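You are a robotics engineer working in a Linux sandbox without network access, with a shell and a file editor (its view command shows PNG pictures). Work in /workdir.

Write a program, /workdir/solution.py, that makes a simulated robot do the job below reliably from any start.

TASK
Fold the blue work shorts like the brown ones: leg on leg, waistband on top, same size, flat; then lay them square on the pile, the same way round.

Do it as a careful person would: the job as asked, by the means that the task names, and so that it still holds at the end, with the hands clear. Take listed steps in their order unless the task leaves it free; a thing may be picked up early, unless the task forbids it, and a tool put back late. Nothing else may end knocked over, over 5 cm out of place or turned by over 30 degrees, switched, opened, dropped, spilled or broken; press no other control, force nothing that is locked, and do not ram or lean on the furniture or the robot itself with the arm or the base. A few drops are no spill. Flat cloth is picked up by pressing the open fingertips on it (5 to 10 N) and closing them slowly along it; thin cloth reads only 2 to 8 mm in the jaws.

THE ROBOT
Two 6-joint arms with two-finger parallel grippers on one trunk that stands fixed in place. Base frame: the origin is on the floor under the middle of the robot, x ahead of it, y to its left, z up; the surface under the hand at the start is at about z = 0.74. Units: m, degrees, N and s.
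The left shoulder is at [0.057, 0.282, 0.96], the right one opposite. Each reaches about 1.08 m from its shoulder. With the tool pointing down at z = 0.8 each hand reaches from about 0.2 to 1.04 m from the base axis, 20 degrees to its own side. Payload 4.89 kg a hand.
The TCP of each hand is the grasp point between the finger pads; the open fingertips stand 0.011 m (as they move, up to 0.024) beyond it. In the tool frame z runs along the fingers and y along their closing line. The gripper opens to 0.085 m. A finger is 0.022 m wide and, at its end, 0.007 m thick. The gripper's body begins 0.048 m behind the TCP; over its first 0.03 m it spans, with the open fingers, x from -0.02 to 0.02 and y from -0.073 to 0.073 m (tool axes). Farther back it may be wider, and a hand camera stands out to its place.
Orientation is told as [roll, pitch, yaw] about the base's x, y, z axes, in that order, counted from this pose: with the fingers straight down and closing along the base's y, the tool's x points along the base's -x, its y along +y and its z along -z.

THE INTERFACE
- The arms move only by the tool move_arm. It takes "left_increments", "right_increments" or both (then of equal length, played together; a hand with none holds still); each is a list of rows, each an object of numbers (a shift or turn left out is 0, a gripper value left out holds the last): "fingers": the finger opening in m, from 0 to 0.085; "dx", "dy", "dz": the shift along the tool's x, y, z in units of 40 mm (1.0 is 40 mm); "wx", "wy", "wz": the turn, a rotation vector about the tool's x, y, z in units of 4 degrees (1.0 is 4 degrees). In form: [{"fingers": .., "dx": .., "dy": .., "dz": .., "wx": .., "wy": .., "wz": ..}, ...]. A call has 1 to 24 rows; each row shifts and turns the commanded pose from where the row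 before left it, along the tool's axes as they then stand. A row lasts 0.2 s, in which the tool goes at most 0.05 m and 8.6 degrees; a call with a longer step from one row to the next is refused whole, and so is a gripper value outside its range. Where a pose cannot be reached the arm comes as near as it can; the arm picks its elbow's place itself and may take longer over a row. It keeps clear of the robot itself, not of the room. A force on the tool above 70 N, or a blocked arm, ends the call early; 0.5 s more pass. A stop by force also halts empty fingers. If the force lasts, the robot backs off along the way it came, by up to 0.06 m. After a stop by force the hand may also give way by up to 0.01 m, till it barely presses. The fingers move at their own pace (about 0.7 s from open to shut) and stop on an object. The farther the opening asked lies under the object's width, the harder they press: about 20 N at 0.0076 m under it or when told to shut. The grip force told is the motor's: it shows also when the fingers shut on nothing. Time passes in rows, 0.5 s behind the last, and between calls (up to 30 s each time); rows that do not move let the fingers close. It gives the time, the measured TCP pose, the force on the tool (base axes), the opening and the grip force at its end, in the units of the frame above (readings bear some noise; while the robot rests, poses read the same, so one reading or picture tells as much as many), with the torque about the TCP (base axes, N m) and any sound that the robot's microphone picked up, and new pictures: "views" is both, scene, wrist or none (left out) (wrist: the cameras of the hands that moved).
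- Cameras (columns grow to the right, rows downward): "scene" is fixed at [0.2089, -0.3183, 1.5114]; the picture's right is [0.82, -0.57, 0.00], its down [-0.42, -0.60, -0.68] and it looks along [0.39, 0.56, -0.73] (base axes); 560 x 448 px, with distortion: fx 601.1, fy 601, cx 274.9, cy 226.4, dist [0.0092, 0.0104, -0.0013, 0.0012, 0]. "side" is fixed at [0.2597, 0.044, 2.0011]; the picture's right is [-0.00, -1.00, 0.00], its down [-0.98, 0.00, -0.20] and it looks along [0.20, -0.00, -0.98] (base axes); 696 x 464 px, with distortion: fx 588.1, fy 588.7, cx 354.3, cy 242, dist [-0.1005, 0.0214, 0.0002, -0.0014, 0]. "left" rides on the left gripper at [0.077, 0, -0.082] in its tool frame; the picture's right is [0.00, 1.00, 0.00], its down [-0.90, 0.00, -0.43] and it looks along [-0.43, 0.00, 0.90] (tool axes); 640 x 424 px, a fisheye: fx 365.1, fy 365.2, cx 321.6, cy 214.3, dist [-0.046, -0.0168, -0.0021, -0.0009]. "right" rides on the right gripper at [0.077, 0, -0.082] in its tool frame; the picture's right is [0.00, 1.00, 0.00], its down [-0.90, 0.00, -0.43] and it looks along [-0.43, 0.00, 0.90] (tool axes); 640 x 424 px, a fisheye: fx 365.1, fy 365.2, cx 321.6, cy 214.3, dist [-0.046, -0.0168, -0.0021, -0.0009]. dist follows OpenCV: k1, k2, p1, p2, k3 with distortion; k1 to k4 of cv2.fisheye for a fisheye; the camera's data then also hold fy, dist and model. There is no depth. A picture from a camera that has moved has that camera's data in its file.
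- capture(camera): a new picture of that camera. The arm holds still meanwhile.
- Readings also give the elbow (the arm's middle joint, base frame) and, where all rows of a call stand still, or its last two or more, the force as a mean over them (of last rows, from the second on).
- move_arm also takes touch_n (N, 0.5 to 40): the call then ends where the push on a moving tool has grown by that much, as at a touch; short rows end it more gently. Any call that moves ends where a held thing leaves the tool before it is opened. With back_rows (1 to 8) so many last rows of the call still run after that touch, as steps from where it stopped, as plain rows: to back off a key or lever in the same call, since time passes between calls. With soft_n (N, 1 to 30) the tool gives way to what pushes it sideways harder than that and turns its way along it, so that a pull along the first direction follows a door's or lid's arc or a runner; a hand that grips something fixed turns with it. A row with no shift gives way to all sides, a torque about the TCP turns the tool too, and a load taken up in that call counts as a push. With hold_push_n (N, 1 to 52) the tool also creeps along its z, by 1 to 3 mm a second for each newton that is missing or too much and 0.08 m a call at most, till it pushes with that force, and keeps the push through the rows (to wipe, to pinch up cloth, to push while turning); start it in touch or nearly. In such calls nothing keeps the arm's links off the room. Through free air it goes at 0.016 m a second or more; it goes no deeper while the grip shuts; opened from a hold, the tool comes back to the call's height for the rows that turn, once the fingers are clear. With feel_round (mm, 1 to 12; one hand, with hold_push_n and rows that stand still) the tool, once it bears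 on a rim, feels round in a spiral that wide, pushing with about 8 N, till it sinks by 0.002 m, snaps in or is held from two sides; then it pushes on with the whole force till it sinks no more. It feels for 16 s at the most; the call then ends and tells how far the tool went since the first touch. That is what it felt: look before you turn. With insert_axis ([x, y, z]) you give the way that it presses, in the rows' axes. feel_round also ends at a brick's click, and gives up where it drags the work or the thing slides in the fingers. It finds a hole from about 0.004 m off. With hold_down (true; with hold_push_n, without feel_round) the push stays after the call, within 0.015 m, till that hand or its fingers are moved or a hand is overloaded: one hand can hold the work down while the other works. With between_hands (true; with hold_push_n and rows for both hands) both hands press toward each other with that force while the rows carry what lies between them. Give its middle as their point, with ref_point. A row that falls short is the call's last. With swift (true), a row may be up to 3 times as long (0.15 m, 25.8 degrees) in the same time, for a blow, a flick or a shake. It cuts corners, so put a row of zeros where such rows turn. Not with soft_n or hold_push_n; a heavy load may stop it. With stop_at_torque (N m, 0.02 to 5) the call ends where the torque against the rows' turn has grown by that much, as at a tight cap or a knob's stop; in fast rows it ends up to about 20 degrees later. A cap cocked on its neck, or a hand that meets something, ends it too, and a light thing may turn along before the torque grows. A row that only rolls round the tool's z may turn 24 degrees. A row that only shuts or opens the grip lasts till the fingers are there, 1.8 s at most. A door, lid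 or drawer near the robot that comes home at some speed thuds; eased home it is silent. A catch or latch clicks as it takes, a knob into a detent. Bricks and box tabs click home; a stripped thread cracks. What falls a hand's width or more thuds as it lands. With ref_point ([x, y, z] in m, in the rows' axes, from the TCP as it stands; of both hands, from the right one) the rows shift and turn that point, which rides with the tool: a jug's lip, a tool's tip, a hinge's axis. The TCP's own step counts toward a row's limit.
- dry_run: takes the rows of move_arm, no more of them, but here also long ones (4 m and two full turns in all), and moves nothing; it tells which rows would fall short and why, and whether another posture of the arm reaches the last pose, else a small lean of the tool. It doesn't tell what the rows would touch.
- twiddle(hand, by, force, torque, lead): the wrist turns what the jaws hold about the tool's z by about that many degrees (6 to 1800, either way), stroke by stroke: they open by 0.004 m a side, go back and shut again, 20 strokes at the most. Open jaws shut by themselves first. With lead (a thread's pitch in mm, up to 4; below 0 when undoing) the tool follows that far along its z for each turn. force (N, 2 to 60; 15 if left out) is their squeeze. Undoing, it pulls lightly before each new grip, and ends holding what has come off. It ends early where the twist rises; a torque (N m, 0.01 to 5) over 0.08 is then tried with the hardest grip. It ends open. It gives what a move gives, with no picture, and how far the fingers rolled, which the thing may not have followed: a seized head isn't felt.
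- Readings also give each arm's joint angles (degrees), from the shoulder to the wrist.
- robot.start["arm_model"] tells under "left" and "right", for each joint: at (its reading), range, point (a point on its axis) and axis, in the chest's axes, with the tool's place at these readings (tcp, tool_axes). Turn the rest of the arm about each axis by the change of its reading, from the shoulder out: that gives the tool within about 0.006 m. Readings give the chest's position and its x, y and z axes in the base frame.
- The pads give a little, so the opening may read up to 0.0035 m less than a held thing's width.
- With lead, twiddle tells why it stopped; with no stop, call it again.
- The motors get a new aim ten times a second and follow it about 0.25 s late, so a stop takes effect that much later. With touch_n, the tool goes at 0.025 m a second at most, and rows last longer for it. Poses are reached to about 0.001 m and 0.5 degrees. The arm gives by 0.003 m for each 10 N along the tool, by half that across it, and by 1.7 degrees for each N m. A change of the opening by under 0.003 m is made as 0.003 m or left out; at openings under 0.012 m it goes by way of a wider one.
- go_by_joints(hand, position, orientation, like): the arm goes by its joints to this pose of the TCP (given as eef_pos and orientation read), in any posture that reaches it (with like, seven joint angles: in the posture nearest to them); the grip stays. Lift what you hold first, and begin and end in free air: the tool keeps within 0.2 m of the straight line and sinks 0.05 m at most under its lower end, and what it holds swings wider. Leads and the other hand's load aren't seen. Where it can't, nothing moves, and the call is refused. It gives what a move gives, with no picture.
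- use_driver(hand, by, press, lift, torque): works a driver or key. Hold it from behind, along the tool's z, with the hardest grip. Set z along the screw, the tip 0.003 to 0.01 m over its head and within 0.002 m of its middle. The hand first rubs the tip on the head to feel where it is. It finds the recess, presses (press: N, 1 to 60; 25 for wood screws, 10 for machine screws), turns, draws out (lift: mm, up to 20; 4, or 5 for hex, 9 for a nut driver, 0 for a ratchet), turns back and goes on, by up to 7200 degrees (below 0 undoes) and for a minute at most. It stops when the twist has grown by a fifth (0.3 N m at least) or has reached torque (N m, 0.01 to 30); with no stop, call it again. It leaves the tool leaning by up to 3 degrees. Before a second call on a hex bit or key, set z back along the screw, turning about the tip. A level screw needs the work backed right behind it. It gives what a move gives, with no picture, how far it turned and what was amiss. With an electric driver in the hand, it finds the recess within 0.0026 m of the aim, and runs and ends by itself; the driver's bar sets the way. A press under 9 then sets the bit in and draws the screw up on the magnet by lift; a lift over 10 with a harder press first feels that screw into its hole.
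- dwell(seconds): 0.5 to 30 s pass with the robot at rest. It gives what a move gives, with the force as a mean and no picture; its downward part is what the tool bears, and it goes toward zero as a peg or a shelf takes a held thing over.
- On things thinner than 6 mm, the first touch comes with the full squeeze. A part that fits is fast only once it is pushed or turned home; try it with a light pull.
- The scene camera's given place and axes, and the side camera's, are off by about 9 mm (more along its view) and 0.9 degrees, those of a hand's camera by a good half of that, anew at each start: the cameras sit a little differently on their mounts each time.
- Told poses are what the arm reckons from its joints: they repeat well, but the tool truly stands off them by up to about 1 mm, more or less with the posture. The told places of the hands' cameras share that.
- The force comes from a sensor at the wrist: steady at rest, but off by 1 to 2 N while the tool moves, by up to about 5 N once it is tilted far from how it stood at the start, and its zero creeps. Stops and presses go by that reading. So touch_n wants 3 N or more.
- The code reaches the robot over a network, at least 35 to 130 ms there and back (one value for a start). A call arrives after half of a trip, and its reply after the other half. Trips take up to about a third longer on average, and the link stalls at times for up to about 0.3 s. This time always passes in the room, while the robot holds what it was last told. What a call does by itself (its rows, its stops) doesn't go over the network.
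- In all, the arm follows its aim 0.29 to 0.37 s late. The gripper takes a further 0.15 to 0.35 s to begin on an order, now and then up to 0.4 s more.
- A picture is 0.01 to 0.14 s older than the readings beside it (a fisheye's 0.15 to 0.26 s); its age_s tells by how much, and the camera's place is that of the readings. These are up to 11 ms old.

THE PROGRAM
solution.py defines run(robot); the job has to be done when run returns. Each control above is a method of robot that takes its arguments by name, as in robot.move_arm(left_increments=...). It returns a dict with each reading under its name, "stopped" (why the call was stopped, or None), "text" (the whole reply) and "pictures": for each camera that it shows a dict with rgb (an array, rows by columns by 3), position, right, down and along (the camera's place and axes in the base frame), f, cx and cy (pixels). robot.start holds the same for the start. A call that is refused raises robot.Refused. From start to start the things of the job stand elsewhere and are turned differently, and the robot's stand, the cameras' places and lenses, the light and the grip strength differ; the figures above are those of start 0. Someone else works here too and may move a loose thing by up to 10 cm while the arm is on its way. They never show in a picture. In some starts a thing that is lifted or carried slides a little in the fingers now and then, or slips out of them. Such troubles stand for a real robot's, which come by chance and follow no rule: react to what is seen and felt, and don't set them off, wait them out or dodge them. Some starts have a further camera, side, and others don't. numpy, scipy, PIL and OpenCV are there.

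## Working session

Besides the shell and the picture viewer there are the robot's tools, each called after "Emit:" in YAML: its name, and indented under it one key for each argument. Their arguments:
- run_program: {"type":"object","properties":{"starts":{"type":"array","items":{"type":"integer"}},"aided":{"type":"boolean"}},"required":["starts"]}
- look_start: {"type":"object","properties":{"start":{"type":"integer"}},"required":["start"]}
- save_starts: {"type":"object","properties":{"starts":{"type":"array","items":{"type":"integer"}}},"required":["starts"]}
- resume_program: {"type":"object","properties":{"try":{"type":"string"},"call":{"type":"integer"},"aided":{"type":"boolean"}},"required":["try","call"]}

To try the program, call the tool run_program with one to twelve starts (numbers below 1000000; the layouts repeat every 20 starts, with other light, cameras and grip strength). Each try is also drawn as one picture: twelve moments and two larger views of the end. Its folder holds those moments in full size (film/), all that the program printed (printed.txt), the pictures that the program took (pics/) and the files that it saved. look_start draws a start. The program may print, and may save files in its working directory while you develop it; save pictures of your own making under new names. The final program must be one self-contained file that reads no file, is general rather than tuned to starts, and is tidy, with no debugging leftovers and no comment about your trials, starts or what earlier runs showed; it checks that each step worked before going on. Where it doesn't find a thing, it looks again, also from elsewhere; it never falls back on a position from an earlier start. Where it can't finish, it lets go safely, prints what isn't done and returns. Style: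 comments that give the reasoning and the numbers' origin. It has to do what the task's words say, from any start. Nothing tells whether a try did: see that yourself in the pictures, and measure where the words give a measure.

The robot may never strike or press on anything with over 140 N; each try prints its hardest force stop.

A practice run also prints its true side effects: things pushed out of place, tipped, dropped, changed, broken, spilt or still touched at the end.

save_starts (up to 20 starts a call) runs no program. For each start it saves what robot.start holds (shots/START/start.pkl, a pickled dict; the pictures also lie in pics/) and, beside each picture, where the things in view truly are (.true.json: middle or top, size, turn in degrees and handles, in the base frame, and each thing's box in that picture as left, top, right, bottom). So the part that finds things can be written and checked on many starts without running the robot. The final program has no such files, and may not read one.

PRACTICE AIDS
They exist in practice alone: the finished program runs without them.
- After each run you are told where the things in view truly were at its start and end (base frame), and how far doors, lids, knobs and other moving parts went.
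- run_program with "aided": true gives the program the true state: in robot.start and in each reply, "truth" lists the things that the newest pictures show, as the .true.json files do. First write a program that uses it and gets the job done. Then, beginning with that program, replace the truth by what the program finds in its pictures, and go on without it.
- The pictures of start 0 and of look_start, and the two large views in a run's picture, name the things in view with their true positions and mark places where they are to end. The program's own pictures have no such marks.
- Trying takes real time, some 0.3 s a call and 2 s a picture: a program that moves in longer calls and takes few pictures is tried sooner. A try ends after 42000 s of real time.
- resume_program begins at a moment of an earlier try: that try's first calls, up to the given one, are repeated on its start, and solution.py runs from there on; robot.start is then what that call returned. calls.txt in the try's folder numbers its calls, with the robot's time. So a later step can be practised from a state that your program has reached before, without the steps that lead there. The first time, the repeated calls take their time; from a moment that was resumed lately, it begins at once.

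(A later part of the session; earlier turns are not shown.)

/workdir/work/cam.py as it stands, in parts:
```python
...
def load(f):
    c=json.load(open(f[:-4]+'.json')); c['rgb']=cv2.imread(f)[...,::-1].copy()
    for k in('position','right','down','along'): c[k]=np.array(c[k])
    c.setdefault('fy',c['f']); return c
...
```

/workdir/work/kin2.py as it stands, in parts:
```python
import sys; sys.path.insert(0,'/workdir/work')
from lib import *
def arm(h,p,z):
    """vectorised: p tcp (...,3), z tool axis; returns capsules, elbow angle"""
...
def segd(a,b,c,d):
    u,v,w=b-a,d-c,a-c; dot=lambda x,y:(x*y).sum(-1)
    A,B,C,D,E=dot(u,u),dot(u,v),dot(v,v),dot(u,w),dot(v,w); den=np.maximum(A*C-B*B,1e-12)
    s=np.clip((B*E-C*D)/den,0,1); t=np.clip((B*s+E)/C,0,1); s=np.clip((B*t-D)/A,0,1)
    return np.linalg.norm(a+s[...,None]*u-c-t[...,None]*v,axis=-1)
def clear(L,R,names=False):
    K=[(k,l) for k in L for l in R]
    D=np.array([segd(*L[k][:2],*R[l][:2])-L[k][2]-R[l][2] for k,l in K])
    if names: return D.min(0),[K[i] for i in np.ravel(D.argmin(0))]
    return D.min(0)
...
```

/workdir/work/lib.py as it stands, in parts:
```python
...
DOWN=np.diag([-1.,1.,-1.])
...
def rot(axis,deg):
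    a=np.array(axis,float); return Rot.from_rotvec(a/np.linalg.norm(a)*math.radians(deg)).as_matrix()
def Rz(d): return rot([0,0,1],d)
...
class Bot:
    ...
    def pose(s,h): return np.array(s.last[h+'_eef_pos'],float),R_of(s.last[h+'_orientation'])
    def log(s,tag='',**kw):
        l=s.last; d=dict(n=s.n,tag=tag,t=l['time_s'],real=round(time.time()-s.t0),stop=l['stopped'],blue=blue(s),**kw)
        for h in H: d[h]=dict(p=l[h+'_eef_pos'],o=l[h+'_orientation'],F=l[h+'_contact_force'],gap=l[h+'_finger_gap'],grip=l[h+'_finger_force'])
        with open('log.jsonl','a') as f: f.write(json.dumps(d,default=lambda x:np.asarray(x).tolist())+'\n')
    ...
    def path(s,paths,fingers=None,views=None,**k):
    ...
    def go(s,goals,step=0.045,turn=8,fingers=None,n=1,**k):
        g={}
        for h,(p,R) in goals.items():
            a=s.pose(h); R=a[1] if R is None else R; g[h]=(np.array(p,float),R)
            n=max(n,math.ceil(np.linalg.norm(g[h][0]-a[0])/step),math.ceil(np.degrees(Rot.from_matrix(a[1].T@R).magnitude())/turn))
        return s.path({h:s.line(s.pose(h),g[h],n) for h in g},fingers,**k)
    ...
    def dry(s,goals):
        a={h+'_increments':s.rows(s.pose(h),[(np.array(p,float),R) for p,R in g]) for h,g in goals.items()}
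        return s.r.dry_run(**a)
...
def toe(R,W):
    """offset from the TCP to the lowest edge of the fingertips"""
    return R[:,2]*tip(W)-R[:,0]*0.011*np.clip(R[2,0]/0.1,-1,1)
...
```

View /tmp/a.png

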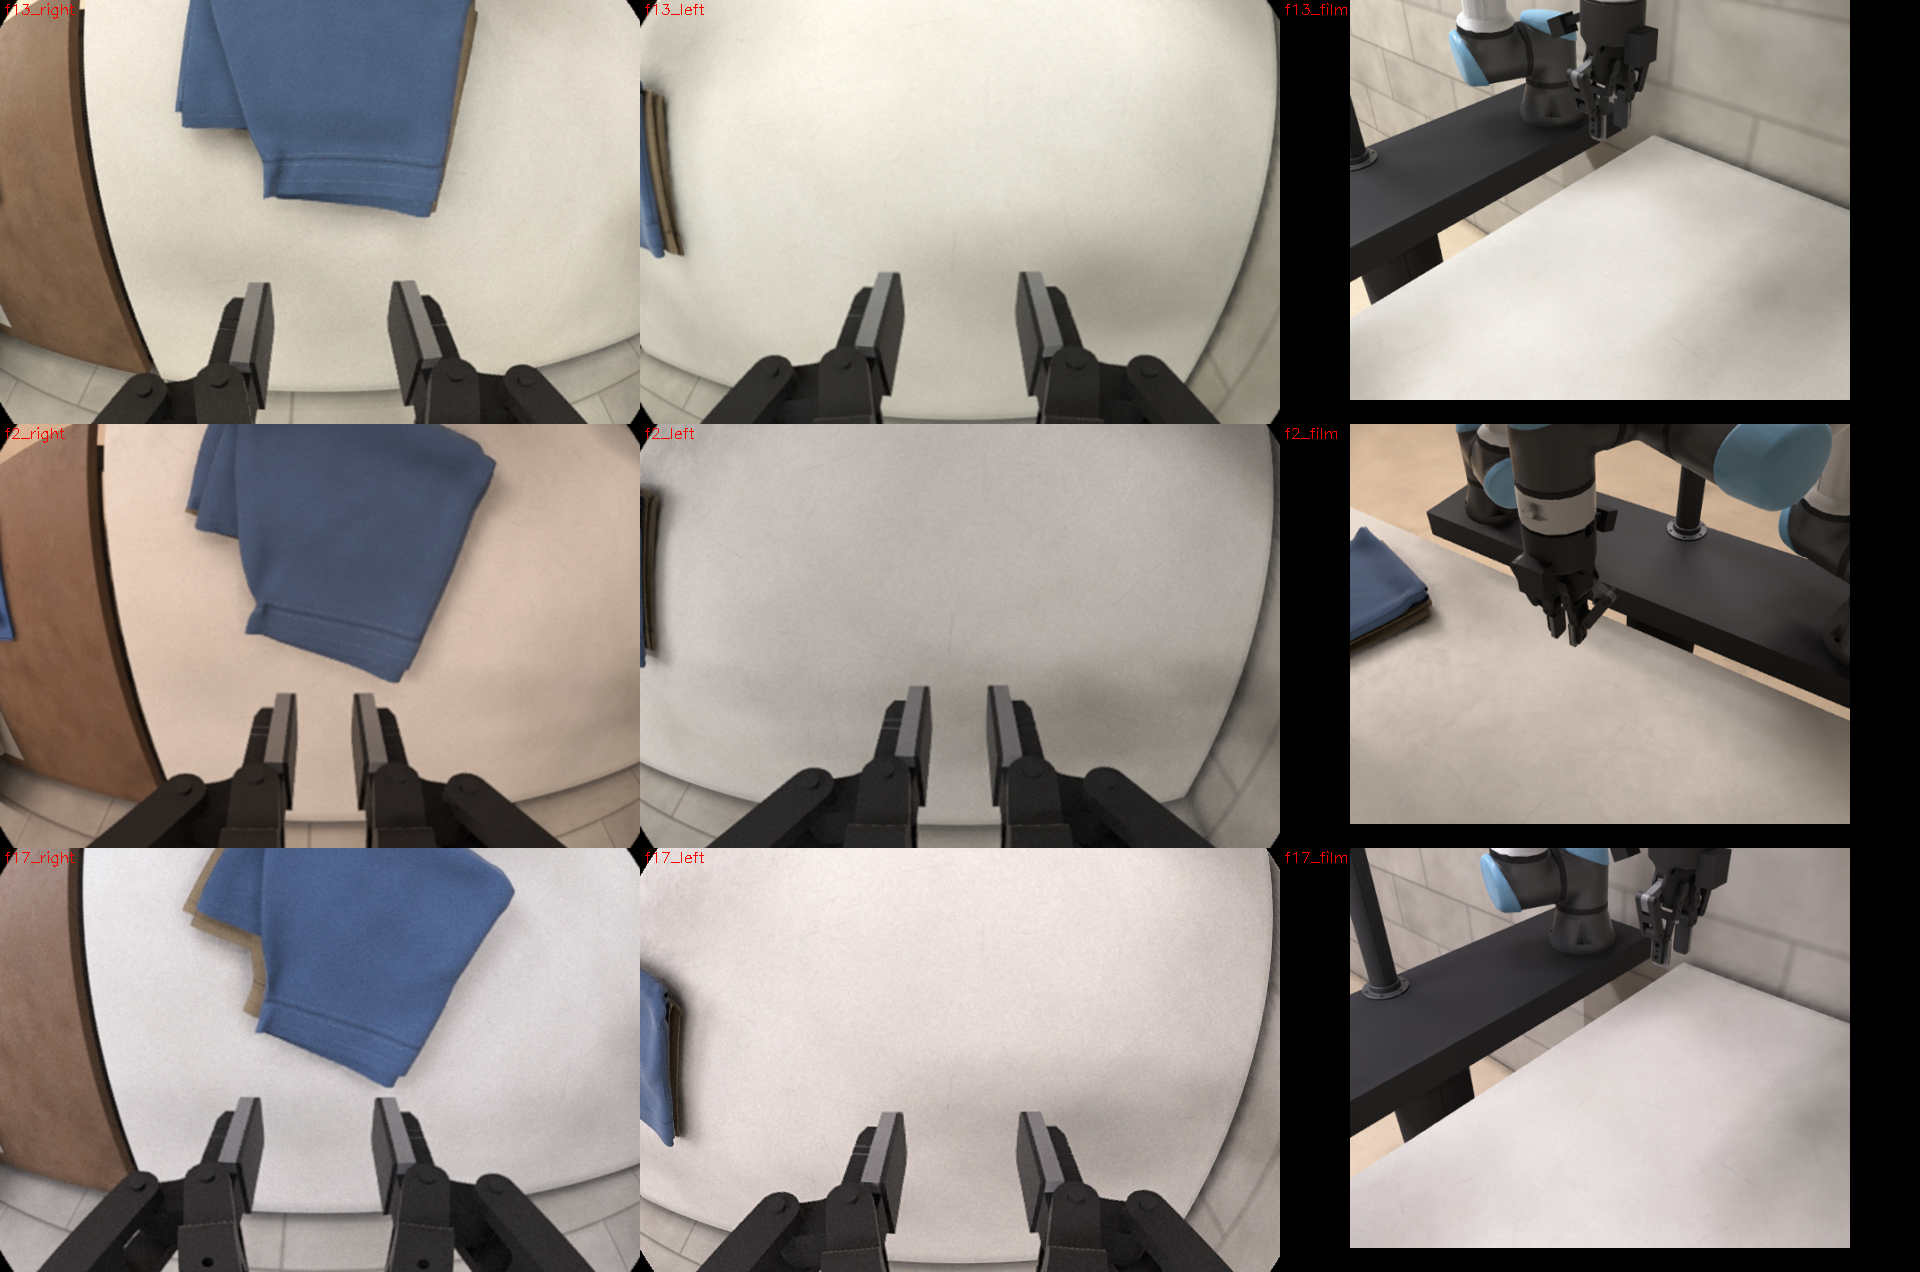

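```bash
cd /workdir; python3 - <<'EOF'
import pickle,numpy as np
for k in range(20):
    s=pickle.load(open(f'shots/{k}/start.pkl','rb'))
    if k==0: print(s.keys()); print(s['arm_model']['left'])
    print(k,s['chest position'],s['left_eef_pos'],s['right_eef_pos'])
EOF
cat > work/p1.py <<'EOF'
def run(robot):
    b=Bot(robot); rng=np.random.default_rng(int(robot.start['left_eef_pos'][0]*1e4))
    b.go({'left':([0.5,0.25,1.05],DOWN),'right':([0.6,-0.3,1.05],DOWN)})
    out=[]; U=rng.uniform
    while len(out)<150:
        if len(out)%2:
            x0,yc=U(.22,.38),U(-.02,.16); s=U(0,1); c=1-2*s; zz=0.65*(1-abs(c)**1.3)**(1/1.3); fam='f1'
            g={}
            for h,u,Lh,ty,tx in(('left',U(.03,.06),.29,U(-5,30),U(-20,20)),('right',U(.4,.46),.18,U(-35,5),U(-20,35))):
                R=rot([1,0,0],tx*s)@rot([0,1,0],ty)@DOWN; g[h]=(np.array([x0+u,yc+Lh*c,.75+zz*Lh])-R[:,2]*0.024,R)
        else:
            c=np.array([U(.38,.6),U(-.55,-.35),0]); Q=Rz(U(-28,25)); s=U(0,1); fam='lay'; g={}
            for h,v,be,yaw in(('left',.11,-U(15,45),90),('right',-.095,U(15,45),-90)):
                R=Q@rot([0,1,0],-U(-25,50))@rot([1,0,0],be)@Rz(yaw)@DOWN; g[h]=(c+Q@[.15-.28*s,v,1.05-.26*s]-toe(R,0),R)
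        A={h:arm(h,g[h][0],g[h][1][:,2]) for h in H}; cl=clear(A['left'][0],A['right'][0])
        el=[A[h][1] for h in H]
        if not(-0.01<cl<0.10 or max(el)>148 or min(el)<25) or cl<-0.01 or min(el)<1 or max(el)>170: continue
        # the right arm goes first, the left one comes in afterwards
        mid=(g['left'][0]+[0.0,0.15,0.03],g['left'][1]) if fam=='lay' else b.pose('left')
        try: r=b.dry({'left':[b.pose('left'),mid,g['left']],'right':[g['right']]*3})
        except robot.Refused as e: r={'text':'REFUSED '+str(e)}
        out.append(dict(fam=fam,g=g,r={k:v for k,v in r.items() if k!='pictures'}))
    pickle.dump(out,open('probe.pkl','wb')); b.go({'left':([0.5,0.25,1.06],DOWN)}); b.log('end'); print(b.last['text'][:600])
EOF
(cat work/lib.py; sed -n '3,/^if __name__/p' work/kin2.py | head -n -1; cat work/p1.py) > solution.py; python3 -c "import ast;ast.parse(open('/workdir/solution.py').read())"
```

```text
dict_keys(['stopped', 'text', 'time_s', 'left_eef_pos', 'left_orientation', 'left_contact_force', 'left_wrist_torque', 'left_finger_gap', 'left_finger_force', 'left_joint angles', 'left_elbow', 'right_eef_pos', 'right_orientation', 'right_contact_force', 'right_wrist_torque', 'right_finger_gap', 'right_finger_force', 'right_joint angles', 'right_elbow', 'chest position', 'chest axes', 'pictures', 'arm_model'])
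{'at': [1.15, 22.52, 0.0, 85.0, 107.55, 89.99, 1.12], 'range': [[-170.0, 170.0], [-95.0, 112.0], [0.0, 0.0], [2.0, 164.0], [-66.0, 273.0], [-170.0, 170.0], [-175.0, 175.0]], 'point': [[0.06, 0.42, 0.0], [0.0572, 0.282, 0.0], [0.0572, 0.282, 0.0], [0.2226, 0.4097, 0.3926], [0.5963, 0.4022, 0.2746], [0.5938, 0.2753, 0.2746], [0.6938, 0.2732, 0.1747]], 'axis': [[0.0, 0.0, -1.0], [0.0201, 0.9998, 0.0], [0.0, 0.0, 0.0], [0.0201, 0.9998, 0.0], [-0.0201, -0.9998, 0.0], [0.9998, -0.0201, 0.0005], [-0.0005, 0.0002, 1.0]], 'slides': [False, False, False, False, False, False, False], 'tcp': [0.6939, 0.2732, 0.0326], 'tool_axes': [[-1.0, 0.0005, -0.0005], [0.0005, 1.0, -0.0002], [0.0005, -0.0002, -1.0]]}
0 [-0.0, -0.0002, 0.9599] [0.6939, 0.2731, 0.9925] [0.5434, -0.1394, 1.0661]
1 [0.0001, 0.0, 0.96] [0.6283, 0.2895, 0.9862] [0.58, -0.1529, 0.9975]
2 [-0.0001, -0.0001, 0.96] [0.5982, 0.2788, 1.0602] [0.6884, -0.1907, 1.0028]
3 [-0.0001, 0.0002, 0.9601] [0.5271, 0.4109, 1.0308] [0.542, -0.1434, 1.0493]
4 [0.0001, -0.0, 0.96] [0.5044, 0.3116, 1.0446] [0.6478, -0.1852, 1.0758]
5 [-0.0002, 0.0003, 0.9599] [0.5563, 0.2639, 1.0495] [0.6444, -0.2059, 1.0619]
6 [0.0, -0.0001, 0.96] [0.5354, 0.3783, 1.0401] [0.5395, -0.1533, 1.0201]
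7 [-0.0001, -0.0001, 0.9602] [0.4976, 0.2579, 1.075] [0.6072, -0.217, 1.0786]
8 [0.0, -0.0, 0.96] [0.7184, 0.3392, 0.9754] [0.6176, -0.2687, 1.0199]
9 [0.0002, -0.0001, 0.9601] [0.5138, 0.303, 1.0539] [0.6932, -0.1874, 0.9749]
10 [-0.0001, 0.0001, 0.9601] [0.5472, 0.3207, 1.0767] [0.5512, -0.1024, 1.0526]
11 [0.0, -0.0, 0.9599] [0.4791, 0.3695, 1.0238] [0.5588, -0.0452, 1.0485]
12 [0.0001, 0.0, 0.96] [0.5002, 0.3448, 1.0717] [0.5261, -0.1933, 1.0679]
13 [-0.0001, -0.0, 0.9597] [0.6248, 0.3194, 1.0051] [0.5632, -0.2153, 1.073]
14 [-0.0, 0.0001, 0.96] [0.6616, 0.4165, 0.994] [0.6888, -0.3042, 1.0564]
15 [0.0001, -0.0002, 0.96] [0.5022, 0.2509, 1.0785] [0.5074, -0.2395, 1.0575]
16 [-0.0002, -0.0, 0.9601] [0.6201, 0.3722, 0.9963] [0.6231, -0.1586, 0.992]
17 [-0.0, -0.0002, 0.9599] [0.6624, 0.4007, 1.0357] [0.535, -0.1683, 0.9959]
18 [0.0, 0.0, 0.9597] [0.6663, 0.4212, 1.0128] [0.5514, -0.1023, 1.0157]
19 [0.0, -0.0, 0.9601] [0.5864, 0.2561, 1.0621] [0.6097, -0.2046, 1.0238]
```

Emit:
run_program:
  starts: [0,1,2,3]
  aided: true

```text
start 0: the program ran to its end; ended at 16 s after 152 calls; force stops 0; side effects: none; picture: runs/007_start0/film.png
truly, at the start (base frame, m): blue work shorts middle [0.488, 0.03, 0.743], its own corners (two of the hem, then the upper outer ends) [[0.25, -0.287, 0.746], [0.25, 0.347, 0.746], [0.73, 0.229, 0.746], [0.729, -0.165, 0.75]], the middle of its top edge [0.73, 0.03, 0.743], 100% lying open; folded brown shorts middle [0.454, -0.467, 0.764], turned -83.0 degrees
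truly, at the end (base frame, m): blue work shorts middle [0.488, 0.03, 0.743], its own corners (two of the hem, then the upper outer ends) [[0.25, -0.287, 0.746], [0.25, 0.347, 0.746], [0.73, 0.229, 0.746], [0.729, -0.165, 0.75]], the middle of its top edge [0.73, 0.03, 0.743], 100% lying open; folded brown shorts middle [0.454, -0.467, 0.764], turned -83.0 degrees; folded brown shorts middle [0.459, -0.46, 0.748], turned -85.0 degrees
time_s: 15.9
left_eef_pos: [0.5005, 0.2497, 1.0601]
left_orientation: [0.0, -0.1, 0.0]
left_contact_force: [-0.5, 0.0, -0.1]
left_wrist_torque: [0.02, -0.05, -0.01]
left_finger_gap: 0.0852
left_finger_force: 0.1
left_joint angles: [4.6, -4.2, 0.0, 106.2, 102.1, 90.0, 4.6]
left_elbow: [0.029, 0.4159, 1.384]
right_eef_pos: [0.5998, -0.2998, 1.0503]
right_orientation: [0.0, -0.1, 0.0]
right_contact_force: [-0.4, 0.5, 0.1]
right_wrist_torque: [-0.05, -0.07, -0.02]
right_finger_gap: 0.0852
right_finger_force: 0.0
right_joint angles: [-1.5, 7.3, 0.0, 95.8, 103.3, 90.0, -1.5]
right_elbow: [0.1141, -0

start 1: the program ran to its end; ended at 15 s after 152 calls; force stops 0; side effects: none; picture: runs/007_start1/film.png
truly, at the start (base frame, m): blue work shorts middle [0.538, 0.03, 0.743], its own corners (two of the hem, then the upper outer ends) [[0.3, -0.287, 0.746], [0.3, 0.347, 0.746], [0.779, 0.229, 0.746], [0.779, -0.165, 0.75]], the middle of its top edge [0.78, 0.03, 0.743], 100% lying open; folded brown shorts middle [0.463, -0.52, 0.764], turned -69.0 degrees; folded brown shorts middle [0.466, -0.512, 0.748], turned -72.0 degrees
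truly, at the end (base frame, m): blue work shorts middle [0.538, 0.03, 0.743], its own corners (two of the hem, then the upper outer ends) [[0.3, -0.287, 0.746], [0.3, 0.347, 0.746], [0.779, 0.229, 0.746], [0.779, -0.165, 0.75]], the middle of its top edge [0.78, 0.03, 0.743], 100% lying open; folded brown shorts middle [0.463, -0.52, 0.764], turned -69.0 degrees; folded brown shorts middle [0.466, -0.512, 0.748], turned -72.0 degrees
time_s: 14.9
left_eef_pos: [0.5002, 0.2497, 1.06]
left_orientation: [0.0, 0.0, 0.0]
left_contact_force: [0.2, 0.1, -0.2]
left_wrist_torque: [0.0, 0.03, 0.01]
left_finger_gap: 0.0851
left_finger_force: 0.0
left_joint angles: [4.6, -4.2, 0.0, 106.2, 102.1, 90.0, 4.7]
left_elbow: [0.0293, 0.4162, 1.384]
right_eef_pos: [0.5998, -0.3005, 1.0497]
right_orientation: [0.0, 0.0, 0.1]
right_contact_force: [0.3, 0.8, -0.2]
right_wrist_torque: [-0.1, 0.05, 0.01]
right_finger_gap: 0.0851
right_finger_force: 0.1
right_joint angles: [-1.5, 7.4, 0.0, 95.8, 103.2, 90.0, -1.6]
right_elbow: [0.115, -0.414, 1.380

start 2: the program ran to its end; ended at 24 s after 152 calls; force stops 0; side effects: none; picture: runs/007_start2/film.png
truly, at the start (base frame, m): blue work shorts middle [0.488, 0.03, 0.743], its own corners (two of the hem, then the upper outer ends) [[0.25, -0.287, 0.746], [0.25, 0.347, 0.746], [0.73, 0.229, 0.746], [0.729, -0.165, 0.75]], the middle of its top edge [0.73, 0.03, 0.743], 100% lying open
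truly, at the end (base frame, m): blue work shorts middle [0.488, 0.03, 0.743], its own corners (two of the hem, then the upper outer ends) [[0.25, -0.287, 0.746], [0.25, 0.347, 0.746], [0.73, 0.229, 0.746], [0.729, -0.165, 0.75]], the middle of its top edge [0.73, 0.03, 0.743], 100% lying open; folded brown shorts middle [0.437, -0.531, 0.764], turned -109.0 degrees; folded brown shorts middle [0.445, -0.527, 0.748], turned -112.0 degrees
time_s: 24.1
left_eef_pos: [0.4992, 0.2494, 1.0606]
left_orientation: [0.0, 0.1, 0.0]
left_contact_force: [0.4, 0.2, -0.1]
left_wrist_torque: [-0.03, 0.07, -0.01]
left_finger_gap: 0.0851
left_finger_force: 0.0
left_joint angles: [4.7, -4.3, 0.0, 106.2, 101.9, 90.0, 4.6]
left_elbow: [0.028, 0.4159, 1.3839]
right_eef_pos: [0.6002, -0.3002, 1.0498]
right_orientation: [0.0, -0.1, 0.0]
right_contact_force: [-0.1, 0.0, 0.0]
right_wrist_torque: [0.02, -0.01, 0.02]
right_finger_gap: 0.0851
right_finger_force: 0.1
right_joint angles: [-1.5, 7.4, 0.0, 95.8, 103.3, 90.0, -1.5]
right_elbow: [0.115, -0.414

start 3: the program ran to its end; ended at 13 s after 152 calls; force stops 0; side effects: none; picture: runs/007_start3/film.png
truly, at the start (base frame, m): blue work shorts middle [0.538, 0.13, 0.743], its own corners (two of the hem, then the upper outer ends) [[0.3, -0.187, 0.746], [0.3, 0.447, 0.746], [0.78, 0.329, 0.746], [0.779, -0.065, 0.75]], the middle of its top edge [0.78, 0.13, 0.743], 100% lying open; folded brown shorts middle [0.489, -0.42, 0.764], turned -96.0 degrees; folded brown shorts middle [0.495, -0.415, 0.748], turned -99.0 degrees
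truly, at the end (base frame, m): blue work shorts middle [0.538, 0.13, 0.743], its own corners (two of the hem, then the upper outer ends) [[0.3, -0.187, 0.746], [0.3, 0.447, 0.746], [0.78, 0.329, 0.746], [0.779, -0.065, 0.75]], the middle of its top edge [0.78, 0.13, 0.743], 100% lying open; folded brown shorts middle [0.489, -0.42, 0.764], turned -96.0 degrees; folded brown shorts middle [0.495, -0.415, 0.748], turned -99.0 degrees
time_s: 13.2
left_eef_pos: [0.4998, 0.2505, 1.0599]
left_orientation: [0.0, 0.0, 0.1]
left_contact_force: [-0.1, 0.0, -1.1]
left_wrist_torque: [0.0, -0.01, -0.01]
left_finger_gap: 0.0853
left_finger_force: 0.0
left_joint angles: [4.5, -4.2, 0.0, 106.3, 102.0, 90.0, 4.6]
left_elbow: [0.028, 0.415, 1.384]
right_eef_pos: [0.5995, -0.3, 1.0503]
right_orientation: [0.0, 0.0, 0.0]
right_contact_force: [0.4, 0.8, -0.9]
right_wrist_torque: [-0.12, 0.06, 0.01]
right_finger_gap: 0.0853
right_finger_force: 0.0
right_joint angles: [-1.5, 7.4, 0.0, 95.8, 103.1, 90.0, -1.5]
right_elbow: [0.1151, -0.414, 1.3
```

```bash
cd /workdir; cat > work/an1.py <<'EOF'
import sys; sys.path.insert(0,'/workdir/work')
from kin2 import *
import glob,collections,re
D=sum([pickle.load(open(f,'rb')) for f in glob.glob('runs/007_*/**/probe.pkl',recursive=True)],[])
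print(len(D),D[0]['r'].keys())
C=collections.Counter(re.sub(r'[-\d.]+','#',d['r']['text']) for d in D)
for t,n in C.most_common(14): print(n,t[:420].replace('\n',' | '))
EOF
python3 work/an1.py
```

```text
600 dict_keys(['stopped', 'text', 'left hand would fall short', 'truth'])
495 every row is in reach
39 left hand would fall short: row # (row #: the arm would meet the other arm; short by # m and # degrees; another posture of the arm reaches the last pose)
34 right hand would fall short: row #, #, # (row #: the arm would meet the robot's body; short by # m and # degrees; no clear posture reaches the last pose from here; it does with the tool turned by [#, #, #] degrees about the base axes)
12 right hand would fall short: row #, #, # (row #: the arm would meet the other arm; short by # m and # degrees; no clear posture reaches the last pose from here; it does with the tool turned by [#, #, #] degrees about the base axes)
5 right hand would fall short: row #, #, # (row #: the arm would meet the other arm; short by # m and # degrees; another posture of the arm reaches the last pose)
4 right hand would fall short: row #, # (row #: the arm would meet the other arm; short by # m and # degrees; no clear posture reaches the last pose from here; it does with the tool turned by [#, #, #] degrees about the base axes)
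3 right hand would fall short: row #, #, # (row #: the arm would meet the robot's body; short by # m and # degrees; another posture of the arm reaches the last pose)
2 left hand would fall short: row # (row #: the arm would meet the other arm; short by # m and # degrees; no clear posture reaches the last pose from here; it does with the tool turned by [#, #, #] degrees about the base axes)
2 left hand would fall short: row # (row #: the arm would meet the other arm; short by # m and # degrees; another posture of the arm reaches the last pose) | right hand would fall short: row #, #, # (row #: the arm would meet the robot's body; short by # m and # degrees; no clear posture reaches the last pose from here; it does with the tool turned by [#, #, #] degrees about the base axes)
1 right hand would fall short: row # (row #: the arm would meet the robot's body; short by # m and # degrees; no clear posture reaches the last pose from here; it does with the tool turned by [#, #, #] degrees about the base axes)
1 left hand would fall short: row # (row #: joint # at its end (# is at the shoulder); short by # m and # degrees; another posture of the arm reaches the last pose)
1 left hand would fall short: row # (row #: the arm would meet the other arm; short by # m and # degrees; another posture of the arm reaches the last pose) | right hand would fall short: row #, #, # (row #: the arm would meet the other arm; short by # m and # degrees; no clear posture reaches the last pose from here; it does with the tool turned by [#, #, #] degrees about the base axes)
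1 left hand would fall short: row # (row #: joint # at its end (# is at the shoulder); short by # m and # degrees; no clear posture reaches the last pose from here; it does with the tool turned by [#, #, #] degrees about the base axes)
```

```bash
cd /workdir; cat >> work/an1.py <<'EOF'
print('---')
ok=[];bad=[]
for d in D:
    g=d['g']; A={h:arm(h,g[h][0],g[h][1][:,2]) for h in H}; L,R=A['left'][0],A['right'][0]
    d['pair']={(k,l):float(segd(*L[k][:2],*R[l][:2])-L[k][2]-R[l][2]) for k in L for l in R}; d['el']=(float(A['left'][1]),float(A['right'][1]))
    d['own']={(a,b):float(segd(*R[a][:2],*R[b][:2])-R[a][2]-R[b][2]) for a in('w1','w2','w3','grip') for b in('up','sh')}
    t=d['r']['text']
    d['v']='ok' if 'every' in t else 'body' if 'body' in t else 'other' if 'left hand would fall short: row 3 (row 3: the arm would meet the other' in t else 'x'
O=[d for d in D if d['v']=='ok']
mins={p:min(d['pair'][p] for d in O) for p in O[0]['pair']}
print({p:round(v,3) for p,v in mins.items() if v<0.06})
for d in D:
    if d['v']=='other':
        s=sorted(d['pair'].items(),key=lambda x:x[1])[:2]; print(d['fam'],[(p,round(v,3)) for p,v in s],re.findall(r'short by ([\d.]+)',d['r']['text']))
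print('ok elbow range',np.min([d['el'] for d in O],0),np.max([d['el'] for d in O],0), {p:round(min(d['own'][p] for d in O),3) for p in O[0]['own']})
print('body',sorted((round(d['el'][1]),round(min(d['own'].values()),3)) for d in D if d['v']=='body'))
print('ok',sorted((round(d['el'][1]),round(min(d['own'].values()),3)) for d in O if d['el'][1]>152))
print([ (d['el'],d['r']['text'][:100]) for d in D if 'joint' in d['r']['text']])
EOF
python3 work/an1.py | sed -n '/---/,$p'
```

```text
---
{('fore', 'w2'): 0.056, ('w1', 'sh'): 0.021, ('w1', 'up'): 0.019, ('w1', 'el'): 0.027, ('w1', 'w2'): 0.046, ('w2', 'sh'): 0.019, ('w2', 'up'): 0.014, ('w2', 'el'): 0.017, ('w2', 'fore'): 0.018, ('w2', 'w1'): 0.036, ('w2', 'w2'): 0.024, ('w2', 'w3'): 0.019, ('w3', 'sh'): 0.008, ('w3', 'up'): 0.006, ('w3', 'el'): 0.012, ('w3', 'fore'): 0.008, ('w3', 'w1'): 0.013, ('w3', 'w2'): 0.008, ('w3', 'w3'): 0.018, ('grip', 'sh'): 0.01, ('grip', 'up'): 0.033, ('grip', 'w1'): 0.012, ('grip', 'w2'): -0.001}
lay [(('grip', 'sh'), -0.01), (('w3', 'sh'), 0.001)] ['0.054']
f1 [(('w2', 'el'), 0.021), (('w2', 'up'), 0.025)] ['0.048']
f1 [(('w3', 'up'), 0.015), (('w2', 'up'), 0.023)] ['0.104']
f1 [(('w3', 'up'), 0.018), (('w2', 'up'), 0.036)] ['0.099']
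f1 [(('w3', 'fore'), 0.0), (('w3', 'w2'), 0.003)] ['0.088']
f1 [(('w2', 'up'), 0.03), (('w1', 'up'), 0.03)] ['0.106']
f1 [(('w3', 'w2'), 0.009), (('grip', 'w2'), 0.011)] ['0.092']
f1 [(('w3', 'fore'), -0.004), (('grip', 'w2'), -0.001)] ['0.088']
lay [(('w3', 'sh'), -0.009), (('w2', 'sh'), -0.009)] ['0.018']
lay [(('w3', 'up'), -0.006), (('w2', 'up'), -0.005)] ['0.011']
f1 [(('w3', 'w2'), -0.002), (('w2', 'w2'), 0.006)] ['0.038']
lay [(('grip', 'sh'), 0.022), (('w3', 'sh'), 0.031)] ['0.153']
lay [(('grip', 'sh'), 0.026), (('w3', 'sh'), 0.038)] ['0.033']
lay [(('grip', 'sh'), 0.006), (('w3', 'sh'), 0.019)] ['0.054']
f1 [(('w3', 'up'), 0.028), (('w3', 'el'), 0.035)] ['0.033']
f1 [(('w3', 'fore'), -0.004), (('w2', 'fore'), -0.004)] ['0.106']
lay [(('grip', 'sh'), 0.025), (('w3', 'sh'), 0.036)] ['0.098']
lay [(('grip', 'sh'), 0.006), (('w3', 'sh'), 0.021)] ['0.024']
lay [(('grip', 'sh'), 0.026), (('w3', 'sh'), 0.039)] ['0.087']
lay [(('grip', 'sh'), -0.0), (('w3', 'up'), 0.007)] ['0.118']
lay [(('grip', 'sh'), -0.006), (('w3', 'sh'), 0.001)] ['0.056']
lay [(('w3', 'up'), -0.01), (('w2', 'sh'), 0.003)] ['0.098']
f1 [(('w3', 'fore'), 0.012), (('w2', 'fore'), 0.023)] ['0.258']
lay [(('grip', 'sh'), 0.032), (('w3', 'sh'), 0.049)] ['0.008']
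lay [(('grip', 'sh'), 0.005), (('w3', 'sh'), 0.017)] ['0.055']
lay [(('grip', 'sh'), 0.033), (('w3', 'sh'), 0.046)] ['0.022']
f1 [(('w3', 'w2'), 0.002), (('grip', 'w2'), 0.005)] ['0.069']
lay [(('grip', 'sh'), 0.005), (('w3', 'sh'), 0.022)] ['0.016']
lay [(('w3', 'up'), 0.01), (('w2', 'sh'), 0.015)] ['0.013']
f1 [(('w3', 'up'), 0.034), (('w3', 'el'), 0.035)] ['0.049']
lay [(('grip', 'sh'), 0.009), (('w3', 'sh'), 0.025)] ['0.037']
f1 [(('grip', 'w2'), 0.008), (('w3', 'w2'), 0.017)] ['0.058']
f1 [(('w3', 'el'), 0.007), (('w3', 'up'), 0.025)] ['0.023']
lay [(('grip', 'sh'), -0.005), (('w3', 'sh'), 0.003)] ['0.068']
lay [(('grip', 'sh'), 0.001), (('w3', 'sh'), 0.012)] ['0.093']
f1 [(('w3', 'w3'), 0.036), (('w2', 'w3'), 0.04)] ['0.305', '0.071']
lay [(('grip', 'sh'), 0.005), (('grip', 'up'), 0.018)] ['0.072']
lay [(('grip', 'sh'), -0.002), (('w3', 'up'), 0.004)] ['0.054']
f1 [(('w3', 'fore'), 0.026), (('w2', 'fore'), 0.045)] ['0.1']
f1 [(('grip', 'w2'), 0.019), (('w3', 'w2'), 0.02)] ['0.084']
f1 [(('grip', 'w2'), -0.004), (('w3', 'w2'), 0.002)] ['0.042']
f1 [(('w3', 'fore'), -0.001), (('w2', 'fore'), 0.016)] ['0.007']
ok elbow range [4.4319 8.6311] [157.5149 159.0643] {('w1', 'up'): 0.042, ('w1', 'sh'): 0.048, ('w2', 'up'): 0.017, ('w2', 'sh'): 0.024, ('w3', 'up'): 0.056, ('w3', 'sh'): 0.042, ('grip', 'up'): 0.043, ('grip', 'sh'): 0.028}
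body [(151, 0.017), (153, 0.044), (155, 0.023), (155, 0.038), (156, -0.006), (157, 0.013), (157, 0.013), (157, 0.017), (158, -0.021), (158, 0.003), (159, 0.019), (159, 0.02), (159, 0.022), (159, 0.023), (160, 0.005), (160, 0.015), (160, 0.015), (160, 0.016), (160, 0.017), (160, 0.02), (161, -0.02), (162, -0.003), (163, -0.006), (163, 0.004), (164, -0.047), (164, -0.047), (164, -0.026), (164, -0.011), (165, -0.012), (166, -0.046), (166, -0.028), (166, -0.017), (167, -0.103), (167, -0.026), (167, -0.026), (168, -0.043), (168, -0.03), (169, -0.046), (169, -0.031), (170, -0.086)]
ok [(152, 0.061), (152, 0.062), (152, 0.063), (153, 0.04), (153, 0.053), (153, 0.057), (153, 0.057), (153, 0.059), (154, 0.039), (154, 0.041), (154, 0.043), (154, 0.053), (154, 0.057), (155, 0.051), (156, 0.028), (156, 0.035), (156, 0.044), (156, 0.045), (156, 0.047), (157, 0.029), (157, 0.03), (157, 0.034), (157, 0.037), (158, 0.024), (158, 0.024), (159, 0.017), (159, 0.019), (159, 0.019)]
[((95.63282669365901, 138.25535974125816), 'left hand would fall short: row 3 (row 3: joint 6 at its end (1 is at the shoulder); short by 0.116 '), ((73.27809665560848, 107.30364255656752), 'left hand would fall short: row 3 (row 3: joint 6 at its end (1 is at the shoulder); short by 0.059 ')]
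```

```bash
cd /workdir; cat > work/scan5.py <<'EOF'
import sys; sys.path.insert(0,'/workdir/work')
from kin2 import *
import glob, itertools
LAY={}
for k in range(20):
    T=[]
    for f in glob.glob(f'shots/{k}/pics/*.true.json'):
        t=json.load(open(f)); T+=t if isinstance(t,list) else t['things']
    bl=[t for t in T if 'blue' in t['name']][0]; br=[t for t in T if 'brown' in t['name'] and t['centre'][2]>0.76]
    LAY[k]=(bl['own_corners'][0][0],bl['neck'][1],br[0]['centre'][:2] if br else None,br[0]['yaw']+90 if br else None)
P={2:(.437,-.531,-19),4:(.394,-.526,-6),5:(.434,-.5,-5),7:(.432,-.518,11)}
for k,p in P.items(): LAY[k]=LAY[k][:2]+(list(p[:2]),p[2])
pickle.dump(LAY,open('work/lay.pkl','wb'))
def zd(yaw,phi,beta):
    phi,beta=np.radians(phi),np.radians(beta)
    v=np.stack([np.cos(beta)*np.sin(phi),np.sin(beta)+0*phi,-np.cos(beta)*np.cos(phi)],-1)
    return v@Rz(yaw).T
def own(C): return np.min([segd(*C[a][:2],*C[b][:2])-C[a][2]-C[b][2] for a in('w1','w2','w3','grip') for b in('up','sh')],0)
if __name__=='__main__':
  for bL,bR,vL in [(-30,30,0.11),(-30,40,0.11),(-40,40,0.11)]:
    print('beta',bL,bR)
    for k,(x0,yc,c,yaw) in LAY.items():
        if c is None: print(k,'?'); continue
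        s=f'{k:2d} {c} {yaw:4.0f}'
        for ax,z in [(0.15,1.03),(0.0,0.9),(-0.125,0.79)]:
            ph=np.arange(-30,61,5.); pl,pr=np.meshgrid(ph,ph,indexing='ij')
            tl=np.r_[c,0]+Rz(yaw)@[ax,vL,z]; tr=np.r_[c,0]+Rz(yaw)@[ax,-0.09,z]
            zl,zr=zd(yaw,pl,bL),zd(yaw,pr,bR)
            L,a=arm('left',tl-0.024*zl+Rz(yaw)@[0,-0.009,0],zl); R,b=arm('right',tr-0.024*zr+Rz(yaw)@[0,0.009,0],zr)
            m=np.minimum(clear(L,R),own(R)+0.005); m=np.where((a>12)&(b<153),m,-1)
            sc=np.minimum(m,0.07)-1e-5*(np.abs(pl-30)+np.abs(pr-30)); i=np.unravel_index(sc.argmax(),sc.shape)
            s+=f' | L{pl[i]:4.0f} R{pr[i]:4.0f} m {m[i]:.3f}'
        print(s)
EOF
python3 work/scan5.py
```

```text
beta -30 30
 0 [0.454, -0.467]    7 | L  30 R  30 m 0.136 | L  25 R  30 m 0.082 | L -30 R  40 m 0.070
 1 [0.463, -0.52]   21 | L  30 R  30 m 0.110 | L   5 R  30 m 0.078 | L -30 R -30 m 0.068
 2 [0.437, -0.531]  -19 | L  40 R  30 m 0.136 | L  30 R  30 m 0.115 | L  -5 R  10 m 0.073
 3 [0.489, -0.42]   -6 | L  30 R  30 m 0.136 | L  30 R  30 m 0.131 | L  30 R  10 m 0.071
 4 [0.394, -0.526]   -6 | L  30 R  30 m 0.136 | L   5 R  30 m 0.074 | L -20 R  50 m 0.070
 5 [0.434, -0.5]   -5 | L  30 R  30 m 0.136 | L  30 R  30 m 0.078 | L -30 R  25 m 0.074
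 6 [0.453, -0.476]    6 | L  30 R  30 m 0.136 | L  25 R  30 m 0.081 | L -30 R  45 m 0.072
 7 [0.432, -0.518]   11 | L  30 R  30 m 0.134 | L  10 R  30 m 0.071 | L -30 R -30 m 0.055
 8 [0.476, -0.487]    3 | L  30 R  30 m 0.136 | L  30 R  30 m 0.091 | L -20 R  30 m 0.073
 9 [0.475, -0.475]    7 | L  30 R  30 m 0.136 | L  30 R  30 m 0.078 | L -25 R  30 m 0.072
10 [0.569, -0.447]   -6 | L  30 R  30 m 0.136 | L  30 R  30 m 0.136 | L  30 R  30 m 0.075
11 ?
12 [0.543, -0.44]   20 | L  30 R  30 m 0.136 | L  30 R  30 m 0.086 | L  -5 R  30 m 0.079
13 [0.509, -0.503]   -7 | L  30 R  30 m 0.136 | L  30 R  30 m 0.136 | L  15 R  30 m 0.074
14 [0.454, -0.526]   21 | L  30 R  30 m 0.102 | L   0 R  30 m 0.087 | L -30 R -30 m 0.057
15 [0.508, -0.5]    4 | L  30 R  30 m 0.136 | L  30 R  30 m 0.097 | L -10 R  30 m 0.078
16 [0.502, -0.443]    6 | L  30 R  30 m 0.136 | L  30 R  30 m 0.122 | L  -5 R  30 m 0.074
17 [0.557, -0.496]  -26 | L  30 R  30 m -1.000 | L  30 R  30 m 0.130 | L  30 R  10 m 0.074
18 [0.425, -0.378]   -6 | L  30 R  30 m 0.136 | L  30 R  30 m 0.089 | L   5 R -10 m 0.073
19 [0.531, -0.528]   18 | L  30 R  30 m 0.136 | L  20 R  30 m 0.082 | L -15 R  30 m 0.076
beta -30 40
 0 [0.454, -0.467]    7 | L  30 R  30 m 0.145 | L  30 R  30 m 0.072 | L -30 R  50 m 0.071
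 1 [0.463, -0.52]   21 | L  30 R  30 m 0.096 | L   5 R  30 m 0.077 | L -30 R -30 m 0.066
 2 [0.437, -0.531]  -19 | L  40 R  30 m 0.145 | L  30 R  30 m 0.115 | L  15 R  25 m 0.070
 3 [0.489, -0.42]   -6 | L  30 R  30 m 0.145 | L  30 R  30 m 0.145 | L  30 R  20 m 0.080
 4 [0.394, -0.526]   -6 | L  30 R  30 m 0.145 | L   5 R  30 m 0.074 | L -30 R  60 m 0.073
 5 [0.434, -0.5]   -5 | L  30 R  30 m 0.145 | L  30 R  30 m 0.077 | L -25 R  30 m 0.071
 6 [0.453, -0.476]    6 | L  30 R  30 m 0.145 | L  30 R  30 m 0.071 | L -30 R  50 m 0.070
 7 [0.432, -0.518]   11 | L  30 R  30 m 0.129 | L  10 R  30 m 0.071 | L -30 R -30 m 0.049
 8 [0.476, -0.487]    3 | L  30 R  30 m 0.145 | L  30 R  30 m 0.094 | L -20 R  30 m 0.073
 9 [0.475, -0.475]    7 | L  30 R  30 m 0.145 | L  30 R  30 m 0.081 | L -25 R  30 m 0.072
10 [0.569, -0.447]   -6 | L  30 R  30 m 0.145 | L  30 R  30 m 0.145 | L  30 R  30 m 0.113
11 ?
12 [0.543, -0.44]   20 | L  30 R  30 m 0.145 | L  30 R  30 m 0.083 | L  -5 R  30 m 0.079
13 [0.509, -0.503]   -7 | L  30 R  30 m 0.145 | L  30 R  30 m 0.138 | L  15 R  30 m 0.074
14 [0.454, -0.526]   21 | L  30 R  30 m 0.090 | L   0 R  30 m 0.087 | L -30 R -30 m 0.056
15 [0.508, -0.5]    4 | L  30 R  30 m 0.145 | L  30 R  30 m 0.098 | L -10 R  30 m 0.078
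16 [0.502, -0.443]    6 | L  30 R  30 m 0.145 | L  30 R  30 m 0.123 | L  -5 R  30 m 0.074
17 [0.557, -0.496]  -26 | L  30 R  30 m -1.000 | L  30 R  30 m 0.145 | L  30 R  15 m 0.073
18 [0.425, -0.378]   -6 | L  30 R  30 m 0.145 | L  30 R  30 m 0.117 | L  30 R   0 m 0.073
19 [0.531, -0.528]   18 | L  30 R  30 m 0.125 | L  20 R  30 m 0.077 | L -15 R  30 m 0.076
beta -40 40
 0 [0.454, -0.467]    7 | L  30 R  30 m 0.154 | L  30 R  30 m 0.080 | L -30 R  35 m 0.070
 1 [0.463, -0.52]   21 | L  30 R  30 m 0.128 | L   5 R  30 m 0.085 | L -30 R -30 m 0.058
 2 [0.437, -0.531]  -19 | L  30 R  30 m 0.154 | L  30 R  30 m 0.127 | L  30 R  25 m 0.074
 3 [0.489, -0.42]   -6 | L  30 R  30 m 0.154 | L  30 R  30 m 0.154 | L  30 R  20 m 0.081
 4 [0.394, -0.526]   -6 | L  30 R  30 m 0.154 | L  10 R  30 m 0.071 | L  60 R  60 m 0.071
 5 [0.434, -0.5]   -5 | L  30 R  30 m 0.154 | L  30 R  30 m 0.087 | L  30 R  55 m 0.070
 6 [0.453, -0.476]    6 | L  30 R  30 m 0.154 | L  30 R  30 m 0.080 | L -30 R  40 m 0.071
 7 [0.432, -0.518]   11 | L  30 R  30 m 0.154 | L   5 R  30 m 0.076 | L -30 R -30 m 0.044
 8 [0.476, -0.487]    3 | L  30 R  30 m 0.154 | L  30 R  30 m 0.110 | L -15 R  30 m 0.072
 9 [0.475, -0.475]    7 | L  30 R  30 m 0.154 | L  30 R  30 m 0.100 | L -25 R  30 m 0.075
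10 [0.569, -0.447]   -6 | L  30 R  30 m 0.154 | L  30 R  30 m 0.154 | L  30 R  30 m 0.113
11 ?
12 [0.543, -0.44]   20 | L  30 R  30 m 0.154 | L  30 R  30 m 0.106 | L  -5 R  30 m 0.079
13 [0.509, -0.503]   -7 | L  30 R  30 m 0.154 | L  30 R  30 m 0.154 | L  30 R  30 m 0.076
14 [0.454, -0.526]   21 | L  30 R  30 m 0.119 | L   5 R  30 m 0.075 | L -30 R -30 m 0.047
15 [0.508, -0.5]    4 | L  30 R  30 m 0.154 | L  30 R  30 m 0.120 | L  -5 R  30 m 0.075
16 [0.502, -0.443]    6 | L  30 R  30 m 0.154 | L  30 R  30 m 0.141 | L   5 R  30 m 0.070
17 [0.557, -0.496]  -26 | L  30 R  30 m -1.000 | L  30 R  30 m 0.146 | L  30 R  15 m 0.073
18 [0.425, -0.378]   -6 | L  30 R  30 m 0.154 | L  30 R  30 m 0.117 | L  30 R   0 m 0.073
19 [0.531, -0.528]   18 | L  30 R  30 m 0.154 | L  20 R  30 m 0.085 | L -15 R  30 m 0.076
```

```bash
cd /workdir; cat > work/scan6.py <<'EOF'
from scan5 import *
for k,(x0,yc,c,yaw) in LAY.items():
    if c is None: continue
    s=f'{k:2d} {c} {yaw:4.0f}'
    for lo in (0,-15,-30):
        res=[]
        for bL in (0,-10,-20,-30):
            for bR in (0,10,20,30,40):
                ms=[];ps=[]
                for ax,z,l in [(0.13,1.03,-30),(0.0,0.9,-30),(-0.125,0.79,lo)]:
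                    ph=np.arange(l,61,5.); pl,pr=np.meshgrid(ph,ph,indexing='ij')
                    tl=np.r_[c,0]+Rz(yaw)@[ax,0.11,z]; tr=np.r_[c,0]+Rz(yaw)@[ax,-0.09,z]
                    zl,zr=zd(yaw,pl,bL),zd(yaw,pr,bR)
                    L,a=arm('left',tl-0.024*zl+Rz(yaw)@[0,-0.009,0],zl); R,b=arm('right',tr-0.024*zr+Rz(yaw)@[0,0.009,0],zr)
                    m=np.minimum(clear(L,R),own(R)+0.01); m=np.where((a>12)&(b<155),m,-1)
                    sc=np.minimum(m,0.08)-1e-5*(np.abs(pl-30)+np.abs(pr-30)); i=np.unravel_index(sc.argmax(),sc.shape)
                    ms.append(m[i]); ps.append((int(pl[i]),int(pr[i])))
                res.append((min(0.08,*ms)-1e-5*(abs(bL+25)+abs(bR-25)),bL,bR,ps[-1]))
        r=max(res); s+=f' | m {r[0]:.3f} b {r[1]:3d} {r[2]:2d} end {r[3]}'
    print(s)
EOF
cd work; python3 scan6.py
```

```text
Traceback (most recent call last):
  File "/workdir/work/scan6.py", line 1, in <module>
    from scan5 import *
  File "/workdir/work/scan5.py", line 9, in <module>
    bl=[t for t in T if 'blue' in t['name']][0]; br=[t for t in T if 'brown' in t['name'] and t['centre'][2]>0.76]
       ~~~~~~~~~~~~~~~~~~~~~~~~~~~~~~~~~~~~~^^^
IndexError: list index out of range
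```

```bash
cd /workdir; python3 work/scan6.py
```

```text
 0 [0.454, -0.467]    7 | m 0.048 b -30 30 end (0, 60) | m 0.073 b -10  0 end (-15, -15) | m 0.080 b -20 30 end (-30, -20)
 1 [0.463, -0.52]   21 | m -0.009 b -10 40 end (0, 60) | m 0.037 b -10  0 end (-15, -15) | m 0.079 b -20  0 end (-30, -30)
 2 [0.437, -0.531]  -19 | m 0.079 b -30 40 end (0, 25) | m 0.080 b -20 20 end (-15, -10) | m 0.080 b -20 30 end (-20, 5)
 3 [0.489, -0.42]   -6 | m 0.080 b -20 30 end (5, 10) | m 0.080 b -20 30 end (5, 10) | m 0.080 b -20 30 end (5, 10)
 4 [0.394, -0.526]   -6 | m 0.066 b -30 30 end (0, 60) | m 0.077 b -30 30 end (-15, 60) | m 0.080 b -20 30 end (-30, 60)
 5 [0.434, -0.5]   -5 | m 0.071 b -30 40 end (0, 60) | m 0.080 b -30 40 end (-15, 55) | m 0.080 b -20 30 end (-30, -30)
 6 [0.453, -0.476]    6 | m 0.046 b -30 30 end (0, 60) | m 0.073 b -10  0 end (-15, -15) | m 0.080 b -20 30 end (-30, -20)
 7 [0.432, -0.518]   11 | m 0.009 b -30 10 end (0, 60) | m 0.034 b -10  0 end (-15, -15) | m 0.080 b -10 10 end (-30, -25)
 8 [0.476, -0.487]    3 | m 0.061 b -30 30 end (0, 60) | m 0.080 b -20 20 end (-15, -10) | m 0.080 b -20 30 end (-30, 30)
 9 [0.475, -0.475]    7 | m 0.058 b -30 20 end (0, 60) | m 0.080 b -10 20 end (-15, -15) | m 0.080 b -20 30 end (-30, 15)
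10 [0.569, -0.447]   -6 | m 0.080 b -20 30 end (30, 30) | m 0.080 b -20 30 end (30, 30) | m 0.080 b -20 30 end (30, 30)
12 [0.543, -0.44]   20 | m 0.075 b -30  0 end (0, 0) | m 0.080 b -20 30 end (-5, 30) | m 0.080 b -20 30 end (-5, 30)
13 [0.509, -0.503]   -7 | m 0.080 b -20 30 end (0, 30) | m 0.080 b -20 30 end (0, 30) | m 0.080 b -20 30 end (0, 30)
14 [0.454, -0.526]   21 | m -0.017 b -10 30 end (0, 55) | m 0.027 b -10  0 end (-15, -15) | m 0.072 b -10  0 end (-30, -15)
15 [0.508, -0.5]    4 | m 0.079 b -30  0 end (0, 0) | m 0.080 b -20 30 end (-15, 30) | m 0.080 b -20 30 end (-15, 30)
16 [0.502, -0.443]    6 | m 0.080 b -30 30 end (0, 60) | m 0.080 b -20 30 end (-15, 30) | m 0.080 b -20 30 end (-15, 30)
17 [0.557, -0.496]  -26 | m -1.000 b -20 30 end (30, 5) | m -1.000 b -20 30 end (30, 5) | m -1.000 b -20 30 end (30, 5)
18 [0.425, -0.378]   -6 | m 0.078 b -30 40 end (25, 0) | m 0.080 b -20 30 end (-15, -10) | m 0.080 b -20 30 end (-15, -10)
19 [0.531, -0.528]   18 | m 0.041 b -20  0 end (0, 60) | m 0.080 b -20 30 end (-15, 55) | m 0.080 b -20 30 end (-20, 30)
```

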